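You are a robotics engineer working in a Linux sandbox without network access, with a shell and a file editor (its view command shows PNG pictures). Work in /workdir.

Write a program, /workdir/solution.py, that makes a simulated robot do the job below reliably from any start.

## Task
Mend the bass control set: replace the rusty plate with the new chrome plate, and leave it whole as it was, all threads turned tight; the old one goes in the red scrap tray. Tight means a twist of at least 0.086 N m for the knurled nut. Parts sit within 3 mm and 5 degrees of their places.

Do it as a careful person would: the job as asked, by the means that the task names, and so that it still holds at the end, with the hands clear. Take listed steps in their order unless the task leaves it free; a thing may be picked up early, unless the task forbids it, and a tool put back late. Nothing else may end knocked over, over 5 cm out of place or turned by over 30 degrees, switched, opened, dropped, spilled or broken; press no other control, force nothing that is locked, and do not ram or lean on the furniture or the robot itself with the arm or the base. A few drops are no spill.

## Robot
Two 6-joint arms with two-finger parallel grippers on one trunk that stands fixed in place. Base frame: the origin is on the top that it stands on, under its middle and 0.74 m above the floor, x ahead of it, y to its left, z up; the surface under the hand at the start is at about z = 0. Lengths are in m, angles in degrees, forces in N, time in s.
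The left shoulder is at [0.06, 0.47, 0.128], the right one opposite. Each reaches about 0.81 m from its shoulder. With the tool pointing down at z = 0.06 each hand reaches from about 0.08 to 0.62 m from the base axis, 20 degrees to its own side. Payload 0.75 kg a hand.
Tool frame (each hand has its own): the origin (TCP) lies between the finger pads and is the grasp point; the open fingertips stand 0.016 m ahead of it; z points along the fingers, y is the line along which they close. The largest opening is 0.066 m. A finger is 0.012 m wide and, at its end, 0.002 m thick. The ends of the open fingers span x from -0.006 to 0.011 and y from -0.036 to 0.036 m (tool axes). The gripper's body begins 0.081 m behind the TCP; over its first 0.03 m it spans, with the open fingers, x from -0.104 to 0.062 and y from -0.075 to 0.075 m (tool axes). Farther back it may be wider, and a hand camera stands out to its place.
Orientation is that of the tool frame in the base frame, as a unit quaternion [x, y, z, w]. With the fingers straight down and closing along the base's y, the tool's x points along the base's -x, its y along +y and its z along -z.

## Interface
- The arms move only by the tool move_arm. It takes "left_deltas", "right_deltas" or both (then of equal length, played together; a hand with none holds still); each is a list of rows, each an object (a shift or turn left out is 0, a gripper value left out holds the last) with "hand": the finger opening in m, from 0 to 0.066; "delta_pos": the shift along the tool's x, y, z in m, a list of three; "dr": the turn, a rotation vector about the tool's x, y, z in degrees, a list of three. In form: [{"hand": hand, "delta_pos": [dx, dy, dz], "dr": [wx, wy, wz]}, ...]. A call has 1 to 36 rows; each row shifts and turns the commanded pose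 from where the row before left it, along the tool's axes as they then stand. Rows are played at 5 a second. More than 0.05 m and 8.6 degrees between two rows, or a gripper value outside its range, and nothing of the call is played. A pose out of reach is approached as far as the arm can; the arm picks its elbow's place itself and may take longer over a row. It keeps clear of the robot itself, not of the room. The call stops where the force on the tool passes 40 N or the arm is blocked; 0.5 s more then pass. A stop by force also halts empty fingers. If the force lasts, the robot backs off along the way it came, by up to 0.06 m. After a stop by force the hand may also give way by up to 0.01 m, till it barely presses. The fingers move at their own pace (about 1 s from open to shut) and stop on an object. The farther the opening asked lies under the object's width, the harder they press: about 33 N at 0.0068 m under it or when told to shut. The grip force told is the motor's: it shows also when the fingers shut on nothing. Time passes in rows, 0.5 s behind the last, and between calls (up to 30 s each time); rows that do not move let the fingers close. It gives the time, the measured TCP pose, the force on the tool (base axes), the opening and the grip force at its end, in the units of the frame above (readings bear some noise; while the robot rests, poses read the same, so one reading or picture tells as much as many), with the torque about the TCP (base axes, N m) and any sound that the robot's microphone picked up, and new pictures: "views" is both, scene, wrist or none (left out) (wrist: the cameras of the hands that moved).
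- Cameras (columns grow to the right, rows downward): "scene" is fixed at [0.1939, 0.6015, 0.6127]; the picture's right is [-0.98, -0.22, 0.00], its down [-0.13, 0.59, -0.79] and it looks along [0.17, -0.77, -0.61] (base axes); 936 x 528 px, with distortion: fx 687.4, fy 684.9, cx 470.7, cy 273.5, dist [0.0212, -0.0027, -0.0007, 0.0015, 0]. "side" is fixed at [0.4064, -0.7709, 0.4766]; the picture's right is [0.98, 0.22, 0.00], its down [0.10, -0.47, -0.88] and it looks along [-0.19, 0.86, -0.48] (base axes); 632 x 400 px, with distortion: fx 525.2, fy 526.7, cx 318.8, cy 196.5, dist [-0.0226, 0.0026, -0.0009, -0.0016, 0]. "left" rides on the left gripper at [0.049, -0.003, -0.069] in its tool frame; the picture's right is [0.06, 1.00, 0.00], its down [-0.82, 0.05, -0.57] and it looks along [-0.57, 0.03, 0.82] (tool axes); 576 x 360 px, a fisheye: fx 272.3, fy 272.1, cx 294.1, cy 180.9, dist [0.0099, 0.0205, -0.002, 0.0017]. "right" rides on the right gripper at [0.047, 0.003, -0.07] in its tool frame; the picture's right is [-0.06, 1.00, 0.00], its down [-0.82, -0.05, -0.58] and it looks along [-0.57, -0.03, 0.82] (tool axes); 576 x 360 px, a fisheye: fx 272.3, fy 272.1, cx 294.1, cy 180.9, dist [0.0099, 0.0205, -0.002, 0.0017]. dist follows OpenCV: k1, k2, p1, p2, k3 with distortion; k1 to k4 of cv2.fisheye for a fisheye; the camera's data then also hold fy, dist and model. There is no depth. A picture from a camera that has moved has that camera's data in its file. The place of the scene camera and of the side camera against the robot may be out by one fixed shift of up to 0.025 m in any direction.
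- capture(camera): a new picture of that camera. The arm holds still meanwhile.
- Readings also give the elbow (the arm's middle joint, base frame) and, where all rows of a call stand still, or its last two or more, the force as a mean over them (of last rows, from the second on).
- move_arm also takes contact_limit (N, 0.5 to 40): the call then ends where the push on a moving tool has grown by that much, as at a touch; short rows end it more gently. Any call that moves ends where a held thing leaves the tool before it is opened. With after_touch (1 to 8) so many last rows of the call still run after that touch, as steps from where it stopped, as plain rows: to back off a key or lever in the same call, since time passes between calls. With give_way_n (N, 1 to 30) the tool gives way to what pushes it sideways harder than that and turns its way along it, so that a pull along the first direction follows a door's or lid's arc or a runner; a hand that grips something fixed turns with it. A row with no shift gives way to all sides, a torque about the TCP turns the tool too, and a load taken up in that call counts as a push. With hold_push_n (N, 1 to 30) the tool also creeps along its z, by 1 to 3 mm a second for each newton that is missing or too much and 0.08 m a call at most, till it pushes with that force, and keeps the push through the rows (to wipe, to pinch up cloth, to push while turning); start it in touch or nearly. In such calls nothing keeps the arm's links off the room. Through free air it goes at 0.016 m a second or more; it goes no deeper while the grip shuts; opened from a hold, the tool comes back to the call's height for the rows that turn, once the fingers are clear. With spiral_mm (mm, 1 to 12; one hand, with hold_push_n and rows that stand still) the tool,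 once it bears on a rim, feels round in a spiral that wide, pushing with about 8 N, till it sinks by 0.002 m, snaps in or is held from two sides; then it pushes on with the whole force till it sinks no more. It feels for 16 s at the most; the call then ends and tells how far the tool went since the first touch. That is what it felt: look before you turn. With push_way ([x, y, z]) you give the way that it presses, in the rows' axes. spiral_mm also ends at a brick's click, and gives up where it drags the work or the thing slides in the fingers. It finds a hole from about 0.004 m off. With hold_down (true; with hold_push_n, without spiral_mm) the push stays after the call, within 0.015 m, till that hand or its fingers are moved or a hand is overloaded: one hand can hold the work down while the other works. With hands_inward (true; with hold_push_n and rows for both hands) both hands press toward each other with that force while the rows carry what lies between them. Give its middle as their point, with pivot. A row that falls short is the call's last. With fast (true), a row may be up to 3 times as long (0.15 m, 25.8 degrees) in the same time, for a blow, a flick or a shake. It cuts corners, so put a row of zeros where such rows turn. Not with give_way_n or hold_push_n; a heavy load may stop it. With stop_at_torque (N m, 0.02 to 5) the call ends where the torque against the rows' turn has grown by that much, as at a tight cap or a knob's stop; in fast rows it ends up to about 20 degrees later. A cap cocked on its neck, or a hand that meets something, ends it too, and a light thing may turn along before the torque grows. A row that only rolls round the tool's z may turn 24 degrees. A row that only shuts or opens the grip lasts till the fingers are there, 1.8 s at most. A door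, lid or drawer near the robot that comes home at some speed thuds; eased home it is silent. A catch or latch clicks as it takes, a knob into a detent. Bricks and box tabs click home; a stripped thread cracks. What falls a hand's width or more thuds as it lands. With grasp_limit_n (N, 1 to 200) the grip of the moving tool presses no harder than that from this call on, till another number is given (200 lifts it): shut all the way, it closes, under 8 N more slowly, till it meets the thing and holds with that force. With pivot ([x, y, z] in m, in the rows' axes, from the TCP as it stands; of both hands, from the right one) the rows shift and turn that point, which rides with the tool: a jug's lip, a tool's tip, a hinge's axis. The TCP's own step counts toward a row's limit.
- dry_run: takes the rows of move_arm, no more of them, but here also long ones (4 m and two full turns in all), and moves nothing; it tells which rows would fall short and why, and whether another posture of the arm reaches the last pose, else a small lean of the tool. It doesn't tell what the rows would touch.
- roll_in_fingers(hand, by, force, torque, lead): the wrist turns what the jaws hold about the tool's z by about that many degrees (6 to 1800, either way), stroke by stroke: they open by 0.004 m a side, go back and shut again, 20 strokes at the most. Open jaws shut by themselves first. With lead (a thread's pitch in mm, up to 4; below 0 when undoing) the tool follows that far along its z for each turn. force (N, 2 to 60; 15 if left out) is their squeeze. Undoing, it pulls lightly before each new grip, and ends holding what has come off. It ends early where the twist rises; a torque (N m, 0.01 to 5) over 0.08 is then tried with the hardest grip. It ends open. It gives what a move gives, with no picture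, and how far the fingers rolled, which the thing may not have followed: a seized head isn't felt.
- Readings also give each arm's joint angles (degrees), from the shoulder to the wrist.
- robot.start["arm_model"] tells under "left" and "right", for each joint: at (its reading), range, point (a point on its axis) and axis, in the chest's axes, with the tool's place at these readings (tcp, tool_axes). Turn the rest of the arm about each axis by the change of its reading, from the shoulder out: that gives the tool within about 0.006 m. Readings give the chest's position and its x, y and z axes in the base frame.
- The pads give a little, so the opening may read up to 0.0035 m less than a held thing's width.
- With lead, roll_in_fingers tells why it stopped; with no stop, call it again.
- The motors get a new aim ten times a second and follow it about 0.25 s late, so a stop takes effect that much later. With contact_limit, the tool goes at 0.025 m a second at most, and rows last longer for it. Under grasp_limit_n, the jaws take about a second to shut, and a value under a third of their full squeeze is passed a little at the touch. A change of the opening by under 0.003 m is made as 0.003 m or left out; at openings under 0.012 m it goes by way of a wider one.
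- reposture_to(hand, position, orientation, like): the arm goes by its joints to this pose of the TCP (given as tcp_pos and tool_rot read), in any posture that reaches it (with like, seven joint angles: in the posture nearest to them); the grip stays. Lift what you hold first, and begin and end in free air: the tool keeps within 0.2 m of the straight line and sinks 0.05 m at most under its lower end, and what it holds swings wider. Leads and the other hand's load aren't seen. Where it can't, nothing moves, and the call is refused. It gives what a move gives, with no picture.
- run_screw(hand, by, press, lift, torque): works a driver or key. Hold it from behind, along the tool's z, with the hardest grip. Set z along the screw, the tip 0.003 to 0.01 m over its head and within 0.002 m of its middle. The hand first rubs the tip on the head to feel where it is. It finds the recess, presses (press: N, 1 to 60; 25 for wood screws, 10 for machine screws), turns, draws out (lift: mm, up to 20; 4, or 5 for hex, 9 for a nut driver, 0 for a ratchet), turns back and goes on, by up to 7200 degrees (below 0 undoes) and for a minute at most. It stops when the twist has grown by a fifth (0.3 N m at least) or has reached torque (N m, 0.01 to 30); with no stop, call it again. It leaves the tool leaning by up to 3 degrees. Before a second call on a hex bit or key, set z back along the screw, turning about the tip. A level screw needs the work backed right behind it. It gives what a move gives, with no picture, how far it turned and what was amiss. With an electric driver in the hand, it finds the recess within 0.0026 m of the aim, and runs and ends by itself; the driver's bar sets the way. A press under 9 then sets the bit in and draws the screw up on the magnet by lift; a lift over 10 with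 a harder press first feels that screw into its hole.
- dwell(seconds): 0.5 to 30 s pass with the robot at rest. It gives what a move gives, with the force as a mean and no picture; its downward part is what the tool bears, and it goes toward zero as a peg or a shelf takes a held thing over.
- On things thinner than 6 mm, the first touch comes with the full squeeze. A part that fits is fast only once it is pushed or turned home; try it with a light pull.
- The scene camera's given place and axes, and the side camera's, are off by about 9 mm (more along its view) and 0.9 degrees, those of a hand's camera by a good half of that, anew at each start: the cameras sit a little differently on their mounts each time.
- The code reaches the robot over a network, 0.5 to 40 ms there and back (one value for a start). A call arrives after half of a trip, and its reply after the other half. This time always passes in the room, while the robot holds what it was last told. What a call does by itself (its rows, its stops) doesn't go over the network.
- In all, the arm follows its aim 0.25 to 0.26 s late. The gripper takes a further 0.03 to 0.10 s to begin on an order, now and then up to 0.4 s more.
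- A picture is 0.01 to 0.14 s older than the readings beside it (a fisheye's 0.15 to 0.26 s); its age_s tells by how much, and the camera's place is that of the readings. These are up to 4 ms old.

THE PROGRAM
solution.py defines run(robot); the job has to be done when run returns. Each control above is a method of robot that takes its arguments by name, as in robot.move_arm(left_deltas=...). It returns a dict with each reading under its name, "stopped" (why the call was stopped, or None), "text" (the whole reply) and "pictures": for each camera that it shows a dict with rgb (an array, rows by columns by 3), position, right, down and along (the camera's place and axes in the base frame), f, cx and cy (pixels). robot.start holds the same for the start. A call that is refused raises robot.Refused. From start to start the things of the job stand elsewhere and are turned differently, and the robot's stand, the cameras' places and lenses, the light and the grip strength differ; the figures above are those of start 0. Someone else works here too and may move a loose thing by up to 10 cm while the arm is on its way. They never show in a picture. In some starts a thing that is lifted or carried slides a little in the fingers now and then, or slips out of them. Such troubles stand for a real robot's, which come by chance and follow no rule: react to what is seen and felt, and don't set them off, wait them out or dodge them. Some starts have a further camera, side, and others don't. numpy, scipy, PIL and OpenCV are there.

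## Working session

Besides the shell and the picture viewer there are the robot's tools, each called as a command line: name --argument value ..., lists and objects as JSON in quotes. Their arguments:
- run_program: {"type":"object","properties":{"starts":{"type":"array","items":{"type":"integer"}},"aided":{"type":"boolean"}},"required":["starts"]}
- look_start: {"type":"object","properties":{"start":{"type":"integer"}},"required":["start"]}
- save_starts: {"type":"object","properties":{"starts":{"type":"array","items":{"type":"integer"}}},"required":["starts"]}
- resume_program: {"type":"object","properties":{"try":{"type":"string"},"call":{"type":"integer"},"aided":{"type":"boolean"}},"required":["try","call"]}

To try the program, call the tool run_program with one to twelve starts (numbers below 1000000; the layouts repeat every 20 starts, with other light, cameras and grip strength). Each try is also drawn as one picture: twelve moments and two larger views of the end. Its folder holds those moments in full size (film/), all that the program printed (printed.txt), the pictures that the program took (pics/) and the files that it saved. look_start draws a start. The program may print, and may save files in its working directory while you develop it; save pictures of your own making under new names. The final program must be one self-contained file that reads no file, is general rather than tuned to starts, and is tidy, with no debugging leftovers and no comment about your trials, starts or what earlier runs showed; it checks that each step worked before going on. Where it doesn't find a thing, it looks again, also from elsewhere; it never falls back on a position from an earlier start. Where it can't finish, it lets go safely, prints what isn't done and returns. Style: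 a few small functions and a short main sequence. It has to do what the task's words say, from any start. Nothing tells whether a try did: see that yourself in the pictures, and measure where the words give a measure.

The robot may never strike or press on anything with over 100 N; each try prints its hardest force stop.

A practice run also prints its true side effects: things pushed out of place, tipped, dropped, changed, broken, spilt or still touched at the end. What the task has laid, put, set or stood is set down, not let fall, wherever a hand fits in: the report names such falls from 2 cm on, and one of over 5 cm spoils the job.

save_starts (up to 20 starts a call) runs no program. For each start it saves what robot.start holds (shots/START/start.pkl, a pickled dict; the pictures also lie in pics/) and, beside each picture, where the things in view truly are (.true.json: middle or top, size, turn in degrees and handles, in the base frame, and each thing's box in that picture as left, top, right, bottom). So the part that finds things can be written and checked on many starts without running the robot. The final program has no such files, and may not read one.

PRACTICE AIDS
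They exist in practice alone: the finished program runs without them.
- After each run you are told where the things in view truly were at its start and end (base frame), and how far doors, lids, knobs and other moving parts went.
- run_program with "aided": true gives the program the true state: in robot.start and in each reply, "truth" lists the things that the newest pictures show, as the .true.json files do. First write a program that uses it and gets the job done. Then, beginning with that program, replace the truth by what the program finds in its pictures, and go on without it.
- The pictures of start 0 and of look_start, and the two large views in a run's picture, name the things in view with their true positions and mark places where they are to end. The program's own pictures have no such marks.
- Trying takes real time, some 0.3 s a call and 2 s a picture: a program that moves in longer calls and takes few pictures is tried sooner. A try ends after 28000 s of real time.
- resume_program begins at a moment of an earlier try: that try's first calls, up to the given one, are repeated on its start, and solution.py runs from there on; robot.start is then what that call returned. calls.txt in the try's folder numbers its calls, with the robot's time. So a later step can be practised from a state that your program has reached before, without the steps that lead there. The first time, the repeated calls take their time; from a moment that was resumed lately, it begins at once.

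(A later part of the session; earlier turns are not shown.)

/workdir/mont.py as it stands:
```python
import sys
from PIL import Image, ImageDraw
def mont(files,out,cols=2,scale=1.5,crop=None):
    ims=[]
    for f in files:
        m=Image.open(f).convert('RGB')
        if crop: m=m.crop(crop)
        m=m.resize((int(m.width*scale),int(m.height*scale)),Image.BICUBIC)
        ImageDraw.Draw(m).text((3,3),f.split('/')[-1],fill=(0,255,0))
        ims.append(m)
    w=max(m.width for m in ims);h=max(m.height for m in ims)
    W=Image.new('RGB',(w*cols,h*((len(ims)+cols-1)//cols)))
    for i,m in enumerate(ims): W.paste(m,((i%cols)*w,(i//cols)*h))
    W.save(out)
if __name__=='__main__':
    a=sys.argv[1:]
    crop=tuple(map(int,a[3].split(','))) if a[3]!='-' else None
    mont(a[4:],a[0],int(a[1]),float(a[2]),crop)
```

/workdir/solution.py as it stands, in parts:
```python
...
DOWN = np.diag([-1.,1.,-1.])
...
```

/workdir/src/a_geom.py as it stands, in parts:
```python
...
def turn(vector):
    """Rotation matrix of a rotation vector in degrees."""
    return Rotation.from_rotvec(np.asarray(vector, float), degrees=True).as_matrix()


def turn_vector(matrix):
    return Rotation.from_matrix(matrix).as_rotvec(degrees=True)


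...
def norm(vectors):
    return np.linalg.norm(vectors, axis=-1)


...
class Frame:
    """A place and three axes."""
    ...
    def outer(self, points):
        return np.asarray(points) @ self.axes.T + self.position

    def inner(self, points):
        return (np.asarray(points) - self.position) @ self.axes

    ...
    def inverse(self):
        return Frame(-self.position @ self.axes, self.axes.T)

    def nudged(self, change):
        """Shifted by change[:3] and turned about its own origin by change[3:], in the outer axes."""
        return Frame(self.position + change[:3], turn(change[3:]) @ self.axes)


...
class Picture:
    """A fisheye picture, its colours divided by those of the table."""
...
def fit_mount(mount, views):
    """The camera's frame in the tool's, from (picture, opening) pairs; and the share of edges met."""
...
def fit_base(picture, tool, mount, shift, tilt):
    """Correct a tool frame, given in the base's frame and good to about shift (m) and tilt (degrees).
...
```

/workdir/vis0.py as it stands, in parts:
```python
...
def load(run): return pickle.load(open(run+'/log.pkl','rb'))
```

```bash
cd /workdir && ls runs runs/004* runs/005* | head -60 && cat t_fr.py t_fr3.py exp/e4.py
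```

```text
runs:
002_start0
003_start0
003_start1
003_start14
003_start17
003_start19
003_start4
003_start5
003_start9
004_start0
004_start5
005_start0
006_start4
007_start4
008_start4

runs/004_start0:
calls.txt
film
film.png
log.pkl
pics
printed.txt
solution.py

runs/004_start5:
calls.txt
film
film.png
log.pkl
pics
printed.txt
solution.py

runs/005_start0:
calls.txt
film
film.png
log.pkl
pics
printed.txt
solution.py
from vis0 import *; from plot import *
exec(open('exp/base.py').read())
Ds=[load(r) for r in sorted(glob.glob('runs/004_*'))]
ims=[];ims2=[]
for j in range(6):
    S=[];S2=[]
    for D in Ds:
        L=[l for l in D['log'] if l['tag'] and l['tag'][1]==j]; m=D['start']['arm_model']['left']
        cmd=np.cumsum([l['tag'][2] for l in L]); Q=[];Tq=[]
        for l in L:
            q=np.array(l['r']['left_joint angles']); p,R,J=fk(m,q); pm,Rm=pose(l['r'],'left'); p=p+l['r']['chest position']
            Jv=J[:3]*np.pi/180; d=Jv.T@np.linalg.solve(Jv@Jv.T+np.eye(3)*(0.00005/0.03)**2,pm-p); Q.append(np.delete(q,2)+d)
            Tq.append(J.T@np.r_[l['r']['left_wrist_force'],l['r']['left_torque']])
        Q=np.array(Q); S.append((cmd,Q[:,j]-Q[0,j])); S2.append((cmd-(Q[:,j]-Q[0,j]),np.array(Tq)[:,j]))
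        print(j,np.ptp(Q,axis=0).round(2))
    ims.append(plot(S,title='j%d'%j)); ims2.append(plot(S2,title='tau%d'%j))
print(fk(m,q)[2][:3]*np.pi/180*1000)
grid(ims+ims2,3)
from vis0 import *; from plot import *
import sys
exec(open('exp/base.py').read())
D=load(sys.argv[1]); L=D['log'][2:]
u=np.array([0.26,-0.41,0]);u/=np.linalg.norm(u); t=np.array([-u[1],u[0],0]); B=np.array([u,t,[0,0,1]])
P=np.array([B@l['r']['left_tcp_pos'] for l in L])*1000; C=np.array([B@l['cp'] for l in L])*1000; n=np.arange(len(P))
Q=np.array([l['r']['left_joint angles'] for l in L]); F=np.array([B@l['r']['left_wrist_force'] for l in L])
ims=[plot([(n,P[:,k]-C[0,k]),(n,C[:,k]-C[0,k])],1800,260,'radial tang z'.split()[k]) for k in range(3)]
ims.append(plot([(n[:200],Q[:200,k]-Q[0,k]) for k in (1,3,5)],1800,260,'q1,q2,q4'))
ims.append(plot([(n,F[:,k]) for k in range(3)],1800,260,'F'))
grid(ims,1)
def run(robot):
    A={h:Arm(robot,h) for h in ('left','right')}
    A['right'].go([0.25,-0.3,0.22],DOWN)
    a=A['left']
    a.go([0.32,0.06,0.13],DOWN,still=3)
    for i in range(15): a.go(a.p,a.R,tag='still')
    for i in range(10):
        a.r=robot.dwell(seconds=0.5); LOG.append(dict(tag='dwell',h='left',cp=a.p,cR=a.R,r=a.r))
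    u=np.array([0.26,-0.41,0]);u/=np.linalg.norm(u); t=np.array([-u[1],u[0],0])
    for d in (u,t,np.array([0,0,1.])):
        for sg in [1]*15+[-1]*30+[1]*15: a.go(a.p+sg*d*0.0004,a.R,tag='sw')
    for i in range(30): a.go(a.p+[0,0,-0.001],a.R,tag='down')
    for i in range(30): a.go(a.p+[0,0,0.001],a.R,tag='up')
    save(robot)
```

```bash
cd /workdir && python3 t_fr.py && cp pics/m.png pics/m1.png && python3 t_fr3.py runs/005_start0
```

```text
0 [1.55 0.42 0.32 0.29 0.7  0.4 ]
0 [1.55 0.49 0.38 0.22 0.66 0.5 ]
1 [0.2  0.7  0.77 0.33 1.33 0.  ]
1 [0.25 0.68 0.29 0.21 0.92 0.1 ]
2 [0.08 0.24 2.02 0.3  0.92 0.  ]
2 [0.09 0.32 2.05 0.3  1.07 0.  ]
3 [0.07 0.12 0.26 5.6  0.69 0.2 ]
3 [0.09 0.14 0.81 5.9  0.86 0.1 ]
4 [0.07 0.09 0.57 0.4  5.86 0.1 ]
4 [0.06 0.12 0.61 0.4  5.32 0.  ]
5 [0.09 0.1  0.3  0.32 0.5  7.4 ]
5 [0.07 0.11 0.22 0.31 0.65 7.2 ]
[[-7.1448  0.0172 -2.2322 -2.9236 -1.8623 -0.0004]
 [-4.5188 -0.0273  3.5317 -1.8477  2.9463  0.0024]
 [-0.     -8.4539 -5.172  -0.0023  0.0182  0.    ]]
```

View /workdir/pics/m1.png

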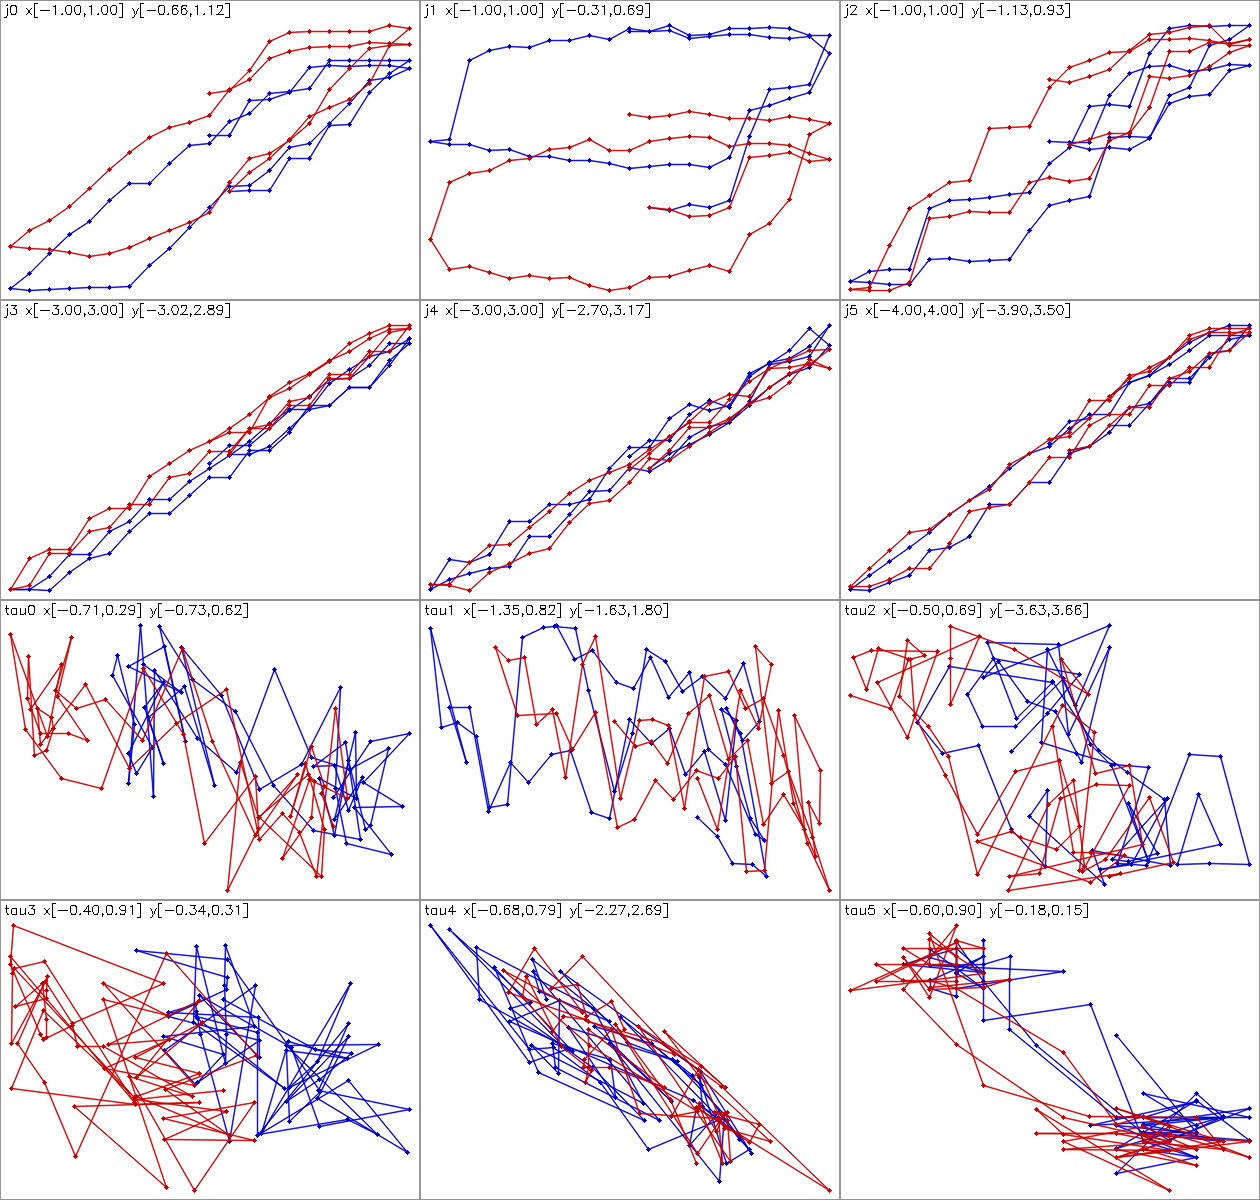

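View /workdir/pics/m.png

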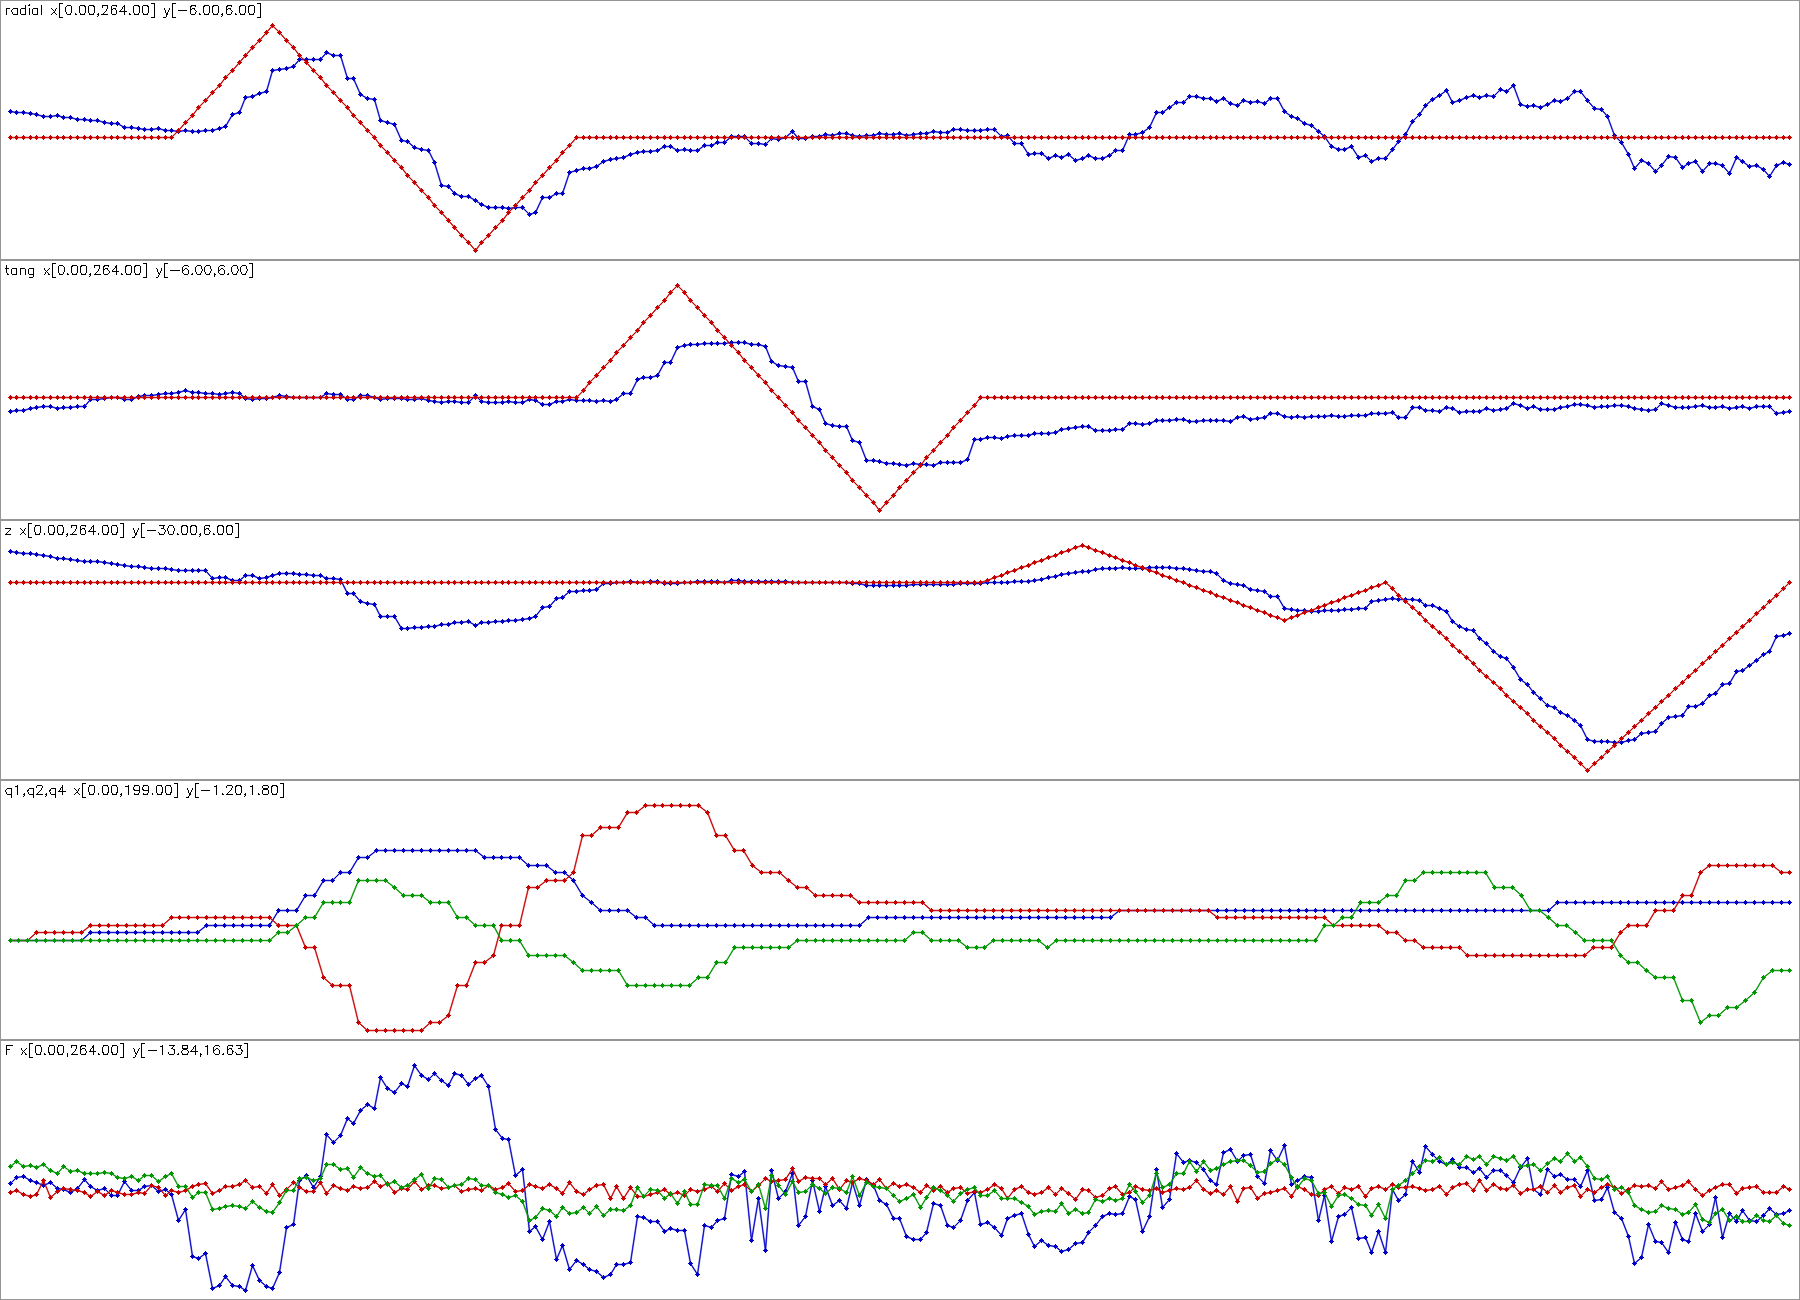

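```bash
cd /workdir && cat vis0.py t_trk.py && cat exp/e2.py && python3 -c "
import pickle
for i in (0,4,5):
    s=pickle.load(open(f'shots/{i}/start.pkl','rb'))
    print(s['left_tcp_pos'],s['left_tool_rot'],s['right_tool_rot'])
print(s.keys()); print({k:(v if k!='rgb' else v.shape) for k,v in s['pictures']['left'].items()})
print(s['arm_model']['left'])
"; cat runs/008_start4/calls.txt | head -5
```

```text
import numpy as np, cv2, pickle, glob
from scipy.spatial.transform import Rotation as Rot
from scipy.ndimage import map_coordinates, gaussian_filter
np.set_printoptions(precision=4,suppress=True,linewidth=200)
def rv(v): return Rot.from_rotvec(v).as_matrix()
def project(pic,P):
    r=np.hypot(P[...,0],P[...,1])+1e-12; t=np.arctan2(r,P[...,2]); k=pic['dist']; t2=t*t
    d=t*(1+t2*(k[0]+t2*(k[1]+t2*(k[2]+t2*k[3]))))/r
    return np.stack([pic['f']*d*P[...,0]+pic['cx'],pic['fy']*d*P[...,1]+pic['cy']],-1)
def rays(pic,uv):
    x=(uv[...,0]-pic['cx'])/pic['f'];y=(uv[...,1]-pic['cy'])/pic['fy'];d=np.hypot(x,y)+1e-12;t=d.copy();k=pic['dist']
    for _ in range(8):
        t2=t*t;t=d/(1+t2*(k[0]+t2*(k[1]+t2*(k[2]+t2*k[3]))))
    return np.stack([np.sin(t)*x/d,np.sin(t)*y/d,np.cos(t)],-1)
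def campose(pic): 
    U,_,V=np.linalg.svd(np.c_[pic['right'],pic['down'],pic['along']]); return np.array(pic['position']),U@V
def toolpose(r,h): return np.array(r[h+'_tcp_pos']),Rot.from_quat(r[h+'_tool_rot']).as_matrix()
def sample(img,uv): return map_coordinates(img,[uv[...,1],uv[...,0]],order=1,mode='nearest')
def edges(img,uv,n,reach,step=0.25):
    s=np.arange(-reach-1,reach+1+1e-6,step)
    pr=sample(img,uv[:,None]+s[None,:,None]*n[:,None])
    k=int(round(0.75/step)); g=np.zeros_like(pr); g[:,k:-k]=(pr[:,2*k:]-pr[:,:-2*k])
    g=gaussian_filter(g,(0,0.5/step))
    i=np.clip(g.argmax(1),1,len(s)-2); j=np.arange(len(uv))
    a,b,c=g[j,i-1],g[j,i],g[j,i+1]
    return s[i]+step*np.clip(0.5*(a-c)/(a-2*b+c-1e-9),-1,1),b
def load(run): return pickle.load(open(run+'/log.pkl','rb'))
exec(open('src/a_geom.py').read())
import pickle,glob,time
np.set_printoptions(precision=4,suppress=True,linewidth=200)
old=pickle.load(open('mounts.pkl','rb'))
def tf(r,h): return Frame(r[h+'_tcp_pos'],Rotation.from_quat(r[h+'_tool_rot']).as_matrix())
OUT=[]
for run in sorted(glob.glob('runs/003_*')):
    D=pickle.load(open(run+'/log.pkl','rb')); ctr=np.array([t for t in D['start']['truth'] if t['name']=='rusty plate'][0]['centre'])*[1,1,0]
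    for h in ('left','right'):
        L=[l for l in D['log'] if l['tag']=='cal' and l['h']==h]; s=L[0]['pic']
        m0=tf(L[0]['r'],h).inverse()@Frame(s['position'],Rotation.from_matrix(np.c_[s['right'],s['down'],s['along']]).as_matrix())
        t=time.time(); m,q=fit_mount(m0,[(Picture(l['pic']),l['r'][h+'_gripper_width']) for l in (L[0],L[2])])
        print(run,h,((m.position-old[run+h][0]-[PAD_X,0,0])*1000).round(2),turn_vector(m.axes@old[run+h][1].T).round(2),round(q,2),round(time.time()-t,2))
        corr=np.zeros(6); first=True; rows=[]
        for l in D['log']:
            if l['tag']!='blk' or l['h']!=h: continue
            T=tf(l['r'],h); T.position-=ctr; t=time.time()
            F,n=fit_base(Picture(l['pic']),T.nudged(corr),m,*((0.008,4) if first else (0.002,0.7)))
            c=np.r_[F.position-T.position,turn_vector(F.axes@T.axes.T)]
            if first: corr=c
            first=False; rows.append(c); OUT.append((run,h,l['r'],T,c,n))
            if run[-2:] in('t5',): print('    ',T.position,(c[:3]*1000).round(1),c[3:].round(2),n,round(time.time()-t,2))
        rows=np.array(rows)[[0,1,2,3,4,5,6,8]]; print('   mean',(rows.mean(0)*[1000,1000,1000,1,1,1]).round(1),'sd',(rows.std(0)*[1000,1000,1000,1,1,1]).round(2))
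pickle.dump([(a,b,r,T.position,T.axes,c,n) for a,b,r,T,c,n in OUT],open('corr.pkl','wb'))
def run(robot):
    A={h:Arm(robot,h) for h in ('left','right')}
    c=np.array(truth(robot,'rusty plate')[0]['centre'])
    for h,sg in (('left',1),('right',-1)):
        a=A[h]
        for i,w in enumerate((0.066,0.045,0.025,0.0)):
            a.go([0.25,sg*0.25,0.22],rv([0,20,0])@DOWN,'cal',hand=w,pic=True,still=2)
    for h,sg in (('left',1),('right',-1)):
        a=A[h]
        k=c+[0,sg*0.052,0]
        a.go([k[0],k[1],0.17],DOWN,'blk',hand=0.066,pic=True,still=2)
        a.go([k[0],k[1],0.11],DOWN,'blk',pic=True,still=2)
        for yaw in (45,90,-45,-90):
            a.go([k[0],k[1],0.12],rv([0,0,yaw])@DOWN,'blk',pic=True,still=2)
        a.go([k[0]-0.06,k[1],0.11],DOWN,'blk',pic=True,still=2)
        a.go([k[0]-0.03,k[1],0.11],rv([0,-25,0])@DOWN,'blk',pic=True,still=2)
        a.go([k[0],k[1],0.11],DOWN,'blk',pic=True,still=2)
        a.go([k[0],k[1],0.2],DOWN,'up')
        a.go([0.25,sg*0.3,0.22],DOWN,'away')
    save(robot)
[0.2721, 0.0969, 0.2784] [0.003, 1.0, 0.01, -0.005] [-0.004, 1.0, -0.006, -0.007]
[0.3514, 0.227, 0.2305] [0.001, 1.0, 0.006, -0.007] [-0.004, 1.0, -0.01, -0.008]
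[0.3509, 0.04, 0.2315] [0.003, 1.0, 0.004, -0.003] [-0.002, 1.0, -0.007, -0.008]
dict_keys(['stopped', 'text', 'time', 'left_tcp_pos', 'left_tool_rot', 'left_wrist_force', 'left_torque', 'left_gripper_width', 'left_grasp_force', 'left_joint angles', 'left_elbow', 'right_tcp_pos', 'right_tool_rot', 'right_wrist_force', 'right_torque', 'right_gripper_width', 'right_grasp_force', 'right_joint angles', 'right_elbow', 'chest position', 'chest axes', 'pictures', 'arm_model'])
{'position': array([0.3036, 0.0378, 0.3023]), 'right': array([-0.0539,  0.9985,  0.009 ]), 'down': array([0.8198, 0.039 , 0.5714]), 'along': array([ 0.5702,  0.0382, -0.8207]), 'f': 272.3, 'cx': 294.1, 'cy': 180.9, 'fy': 272.1, 'dist': array([ 0.0099,  0.0205, -0.002 ,  0.0017]), 'model': 'fisheye', 'age_s': 0.193, 'rgb': (360, 576, 3)}
{'at': [55.91, 43.06, 0.0, 22.38, 0.06, 115.16, 55.51], 'range': [[-175.0, 175.0], [-104.0, 70.0], [0.0, 0.0], [2.0, 178.0], [-175.0, 175.0], [-105.0, 126.0], [-175.0, 175.0]], 'point': [[0.06, 0.47, -0.048], [0.06, 0.47, 0.0], [0.06, 0.47, 0.0], [0.1992, 0.2643, 0.1785], [0.3011, 0.1137, 0.2617], [0.3521, 0.0383, 0.3032], [0.3514, 0.0392, 0.1985]], 'axis': [[0.0, 0.0, -1.0], [0.8282, 0.5604, 0.0], [0.0, 0.0, 0.0], [0.8282, 0.5604, 0.0], [-0.5098, 0.7533, -0.4155], [0.8284, 0.5601, -0.0009], [0.0067, -0.0082, 0.9999]], 'slides': [False, False, False, False, False, False, False], 'tcp': [0.3509, 0.04, 0.1035], 'tool_axes': [[-1.0, 0.0066, 0.006], [0.0066, 0.9999, 0.0082], [-0.0059, 0.0082, -0.9999]]}
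1 2.6 s move_arm
2 4.7 s move_arm
3 5.5 s move_arm
4 8.2 s move_arm
5 11.0 s move_arm
```

```bash
cd /workdir && cat > src/b_arm.py <<'E'


# ---------------------------------------------------------------- arms

class Arm:
    """One arm: what it was told (aim), what its motors read (read) and where it truly is (tool)."""

    def __init__(self, robot, side):
        self.robot, self.side = robot, side
        self.sign = 1 if side == "left" else -1
        self.note(robot.start)
        self.aim = self.read
        self.error = np.zeros(6)
        shot = robot.start["pictures"][side]
        axes = Rotation.from_matrix(np.c_[shot["right"], shot["down"], shot["along"]]).as_matrix()
        self.mount = self.read.inverse() @ Frame(shot["position"], axes)

    def note(self, reply):
        self.reply = reply
        self.read = Frame(self["tcp_pos"], Rotation.from_quat(self["tool_rot"]).as_matrix())

    def __getitem__(self, reading):
        return self.reply[f"{self.side}_{reading}"]

    @property
    def tool(self):
        return self.read.nudged(self.error)

    def rows(self, aim, stride=0.03):
        """Rows that lead in a straight line from the present aim to a new one."""
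        spin = turn_vector(self.aim.axes.T @ aim.axes)
        count = int(max(norm(aim.position - self.aim.position) / stride, norm(spin) / 8)) + 1
        shift = self.aim.inner(aim.position) / count
        return [{"delta_pos": (shift @ turn(spin * k / count)).tolist(), "dr": (spin / count).tolist()}
                for k in range(count)]

    def steer(self, aim, stride=0.03, still=0, opening=None, **options):
        rows = self.rows(aim, stride) + [{}] * still
        if opening is not None:
            rows[0] = dict(rows[0], hand=opening)
        for first in range(0, len(rows), 36):
            self.note(self.robot.move_arm(**{self.side + "_deltas": rows[first:first + 36]}, **options))
        self.aim = aim

    def move(self, goal, **options):
        """Go to a true frame, without checking."""
        self.steer(goal.nudged(-self.error), **options)

    def picture(self):
        return Picture(self.robot.capture(camera=self.side)["pictures"][self.side])

    def calibrate(self):
        views = []
        for opening in (0.025, 0.066):
            self.move(Frame([0.25, 0.25 * self.sign, 0.22], turn([0, 20, 0]) @ DOWN), opening=opening, still=6)
            views.append((self.picture(), self["gripper_width"]))
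        self.mount, met = fit_mount(self.mount, views)
        return met

    def sight(self, base, shift=0.002, tilt=0.7):
        """Learn from a picture of the base how far the readings are off."""
        picture = self.picture()
        tool, met = fit_base(picture, base.inverse() @ self.tool, self.mount, shift, tilt)
        tool = base @ tool
        self.error = np.r_[tool.position - self.read.position, turn_vector(tool.axes @ self.read.axes.T)]
        return picture, met
E
cat > exp/harness.py <<'E'

import pickle as _pk, os as _os
np.set_printoptions(precision=2,suppress=True,linewidth=200)
LOG=[]; ARMS={}
class Spy:
    def __init__(s,robot): s._r=robot; s.start=robot.start; s.Refused=robot.Refused; s.n=0
    def __getattr__(s,name):
        f=getattr(s._r,name)
        def call(**k):
            r=f(**k); s.n+=1
            rec=dict(n=s.n,name=name,k=k,r=dict(r))
            if name=='capture':
                a=ARMS.get(k['camera'])
                if a is not None: rec['arm']=dict(read=(a.read.position,a.read.axes),error=a.error.copy(),mount=(a.mount.position,a.mount.axes),opening=a['gripper_width'],side=a.side)
            LOG.append(rec); return r
        return call
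def truth(robot,name): return [t for t in robot.start['truth'] if t['name']==name]
def run(robot):
    spy=Spy(robot)
    try: main(spy)
    finally: _pk.dump(dict(log=LOG,start=dict(robot.start)),open('log.pkl','wb'))
def show(a,tag=''):
    print(tag,'n',a.robot.n,'tool',(a.tool.position*1000).round(1),'lag',((a.read.position-a.aim.position)*1000).round(1),turn_vector(a.read.axes@a.aim.axes.T).round(1),'F',np.array(a['wrist_force']).round(0),'w %.1f g %.0f'%(a['gripper_width']*1000,a['grasp_force']),a.reply['stopped'] or '')
def two_arms(robot):
    for h in ('left','right'): ARMS[h]=Arm(robot,h)
    return ARMS['left'],ARMS['right']
def funnel(a,goal,height=0.02,step=0.0025,gain=0.6,verbose=False):
    a.move(goal.nudged([0,0,height+0.02,0,0,0])); a.move(goal.nudged([0,0,height,0,0,0]),stride=0.005)
    for i in range(40):
        e=goal.position-a.tool.position
        if verbose: print('   ',(e*1000).round(1))
        if e[2]>-0.0005: break
        a.steer(a.aim.nudged([gain*e[0],gain*e[1],max(e[2],-step),0,0,0]))
    return e
E
cat > exp/m1.py <<'E'
def main(robot):
    print(_os.getcwd(), _os.path.exists('/workdir/src'))
    L,R=two_arms(robot)
    base=Frame(np.array(truth(robot,'rusty plate')[0]['centre'])*[1,1,0],np.eye(3))
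    print(R.calibrate(),L.calibrate())
    a=L; pot=base.outer([0,0.052,0])
    a.move(Frame(pot+[0,0,0.17],DOWN),still=3); print(a.sight(base,0.008,4)[1],a.error*[1e3,1e3,1e3,1,1,1])
    a.move(Frame(pot+[0,0,0.11],DOWN),still=3); print(a.sight(base)[1],a.error*[1e3,1e3,1e3,1,1,1])
    r=robot.reposture_to(hand='left',position=a.read.position.tolist(),orientation=Rotation.from_matrix(a.read.axes).as_quat().tolist(),like=a['joint angles'])
    a.aim=a.read; a.note(r); show(a,'repo'); print(r['text'][:300])
    for i in range(4): a.note(robot.dwell(seconds=30)); show(a,'dw')
    a.steer(a.aim,opening=0.036,still=4)
    g=Frame(pot+[0.003,0,0.064],DOWN)
    print(funnel(a,g,verbose=True)); show(a,'at'); print(a.sight(base)[1],a.error*[1e3,1e3,1e3,1,1,1]); show(a,'at')
    a.steer(a.aim,opening=0.0,still=6); show(a,'grip'); a.picture()
    for i in range(14):
        a.steer(a.aim.nudged([0,0,0.004,0,0,0])); show(a,'pull')
        if 'sound' in a.reply['text']: print(a.reply['text'][-200:])
        if i%4==3: a.picture()
    a.picture()
E
cat > mk.sh <<'E'
#!/bin/bash
cd /workdir; cat src/*.py exp/harness.py "$@" > solution.py; python3 -m py_compile solution.py
E
chmod +x mk.sh; ./mk.sh exp/m1.py
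```

```text
(no output)
```

run_program --starts '[4]' --aided true

```text
start 4: the program ran to its end; ended at 163 s after 49 calls; force stops 0; side effects: cp knob0 is still touched; picture: runs/009_start4/film.png
truly, at the start (base frame, m): chrome plate middle [0.296, 0.291, 0.019], turned -29.0 degrees; knurled nut middle [0.266, 0.112, 0.039], turned -90.0 degrees; dome knob middle [0.266, 0.112, 0.053], turned -90.0 degrees; knurled nut middle [0.266, 0.06, 0.039], turned -90.0 degrees; dome knob middle [0.266, 0.06, 0.053], turned -90.0 degrees; knurled nut middle [0.266, 0.008, 0.039], turned -90.0 degrees; dome knob middle [0.266, 0.008, 0.053], turned -90.0 degrees; rusty plate middle [0.266, 0.06, 0.035], turned -90.0 degrees; red scrap tray top [0.298, -0.105, 0.004], turned 82.0 degrees; scrap tray middle [0.298, -0.105, 0.014], turned 82.0 degrees; plate rest middle [0.296, 0.291, 0.009], turned -119.0 degrees; leaflet middle [0.549, 0.128, 0.133], turned -90.0 degrees; keeper bar middle [0.306, -0.38, 0.018], turned -90.0 degrees; keeper bar middle [0.251, -0.38, 0.018], turned -90.0 degrees; ribbed board middle [0.251, -0.38, 0.007], turned -90.0 degrees; ferrite bar middle [0.196, -0.38, 0.018], turned -90.0 degrees
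truly, at the end (base frame, m): chrome plate middle [0.296, 0.291, 0.019], turned -29.0 degrees; knurled nut middle [0.266, 0.112, 0.039], turned -90.0 degrees; dome knob middle [0.264, 0.116, 0.095], turned -90.0 degrees; knurled nut middle [0.266, 0.06, 0.039], turned -90.0 degrees; dome knob middle [0.266, 0.06, 0.053], turned -90.0 degrees; knurled nut middle [0.266, 0.008, 0.039], turned -90.0 degrees; dome knob middle [0.266, 0.008, 0.053], turned -90.0 degrees; rusty plate middle [0.266, 0.06, 0.035], turned -90.0 degrees; red scrap tray top [0.298, -0.105, 0.004], turned 82.0 degrees; plate rest middle [0.296, 0.291, 0.009], turned -119.0 degrees; keeper bar middle [0.251, -0.38, 0.018], turned -90.0 degrees; keeper bar middle [0.306, -0.38, 0.018], turned -90.0 degrees; ferrite bar middle [0.196, -0.38, 0.018], turned -90.0 degrees; scrap tray middle [0.298, -0.105, 0.014], turned 82.0 degrees; ribbed board middle [0.251, -0.38, 0.007], turned -90.0 degrees; leaflet middle [0.549, 0.128, 0.133], turned -90.0 degrees
gles: [59.8, 14.2, 0.0, 94.3, -0.8, 73.5, 54.1]
left_elbow: [0.1261, 0.3571
dw n 14 tool [264.4 111.  107.6] lag [-1.   2.2 -6.2] [ 0.8  0.5 -0.1] F [-1.  1.  1.] w 65.3 g 0 
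dw n 15 tool [264.1 111.2 106.7] lag [-1.3  2.4 -7.1] [ 1.   0.6 -0.1] F [-1.  1.  0.] w 65.3 g 0 
dw n 16 tool [264.1 111.2 106.3] lag [-1.3  2.4 -7.5] [ 1.1  0.6 -0.1] F [-0.  0. -0.] w 65.3 g 0 
dw n 17 tool [264.  111.3 106.2] lag [-1.4  2.5 -7.6] [ 1.1  0.6 -0.1] F [ 0. -0.  0.] w 65.3 g 0 
    [  2.4  -0.4 -17.5]
    [  1.4   0.2 -14.3]
    [  0.3   0.2 -12. ]
    [  0.3  -0.2 -10.1]
    [-0.1  0.2 -7.4]
    [ 0.2 -0.1 -4.7]
    [-0.4  0.3 -1.7]
    [-0.4 -0.  -0.9]
    [-0.3 -0.4  0.3]
[-0. -0.  0.]
at n 28 tool [269.3 112.4  63.7] lag [-1.7  0.6 -2.7] [ 0.6  0.2 -0.3] F [-0. -1.  3.] w 36.2 g 0 
[22 11 19] [-3.23 -8.3   0.68 -2.25 -1.52  5.67]
at n 29 tool [268.8 112.7  63.1] lag [-1.7  0.6 -2.7] [ 0.6  0.2 -0.3] F [-0. -1.  3.] w 36.2 g 0 
grip n 30 tool [268.6 111.9  62.3] lag [-1.9 -0.2 -3.5] [ 0.4  0.1 -0.3] F [ 0. -4.  4.] w 19.1 g 33 
pull n 32 tool [268.6 111.9  62.3] lag [-1.9 -0.2 -7.5] [ 0.4  0.1 -0.3] F [-1.  1. -4.] w 19.1 g 33 
pull n 33 tool [268.5 111.9  63.9] lag [-2.  -0.2 -9.9] [ 0.6  0.2 -0.3] F [ 0. -2. -7.] w 19.1 g 33 
pull n 34 tool [268.6 112.1  66. ] lag [ -1.9  -0.  -11.8] [ 0.8  0.4 -0.3] F [ 2. -3. -6.] w 19.1 g 34 
pull n 35 tool [268.7 112.   67.9] lag [ -1.8  -0.1 -13.9] [ 1.   0.4 -0.3] F [ 2. -5. -9.] w 19.1 g 33 
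pull n 37 tool [268.5 111.7  71.1] lag [ -2.   -0.4 -14.7] [ 1.1  0.6 -0.1] F [ 3. -7. -9.] w 19.1 g 33 
pull n 38 tool [266.1 115.4  74.6] lag [ -4.4   3.3 -15.2] [ 1.9  1.3 -0.1] F [ 0. -2. -6.] w 19.1 g 33 
pull n 39 tool [265.9 116.4  77.6] lag [ -4.6   4.3 -16.2] [ 2.2  1.3 -0.3] F [ 0. -0. -6.] w 19.1 g 33 
pull n 40 tool [265.8 116.3  81.4] lag [ -4.7   4.2 -16.4] [ 2.2  1.3 -0.3] F [ 0.  0. -6.] w 19.1 g 33 
pull n 42 tool [266.  115.8  85.2] lag [ -4.5   3.7 -16.6] [ 2.2  1.3 -0.3] F [ 0. -0. -4.] w 19.1 g 33 
pull n 43 tool [265.9 116.1  90. ] lag [ -4.6   4.  -15.8] [ 2.2  1.3 -0.1] F [-1. -2. -6.] w 19.1 g 32 
pull n 44 tool [265.7 116.3  93. ] lag [ -4.8   4.2 -16.8] [ 2.2  1.3 -0.1] F [-1. -0. -6.] w 19.1 g 33 
pull n 45 tool [265.9 116.   97.3] lag [ -4.6   3.9 -16.5] [ 2.   1.3 -0.1] F [-0. -0. -6.] w 19.1 g 33 
pull n 47 tool [266.  116.1 101.1] lag [ -4.5   4.  -16.7] [ 2.2  1.3 -0.1] F [-0. -1. -6.] w 19.1 g 33 
pull n 48 tool [266.5 115.  105.2] lag [ -4.    2.9 -16.6] [ 2.   1.3 -0.1] F [ 0. -1. -6.] w 19.1 g 33
```

```bash
cd /workdir && head -8 runs/009_start4/printed.txt; ls runs/009_start4/pics | grep png; python3 mont.py pics/m.png 2 1.6 - $(ls runs/009_start4/pics/*left.png | tail -6)
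```

```text
/workdir/runs/009_start4 True
0.8552631578947368 0.881578947368421
[58 32 47] [-2.05 -7.93  1.77 -2.14 -0.76  5.85]
[46 25 32] [-2.67 -8.55  1.31 -2.15 -1.14  5.7 ]
repo n 13 tool [265.3 109.2 111.2] lag [-0.1  0.4 -2.6] [ 0.3  0.1 -0.1] F [ 1. -0.  3.] w 65.3 g 0 
time: 16.9
left_tcp_pos: [0.268, 0.1178, 0.1099]
left_tool_rot: [0.052, 0.999, 0.018, -0.003]
000_left.png
000_right.png
000_scene.png
000_side.png
002_right.png
005_right.png
007_left.png
010_left.png
012_left.png
014_left.png
037_left.png
039_left.png
045_left.png
050_left.png
055_left.png
058_left.png
```

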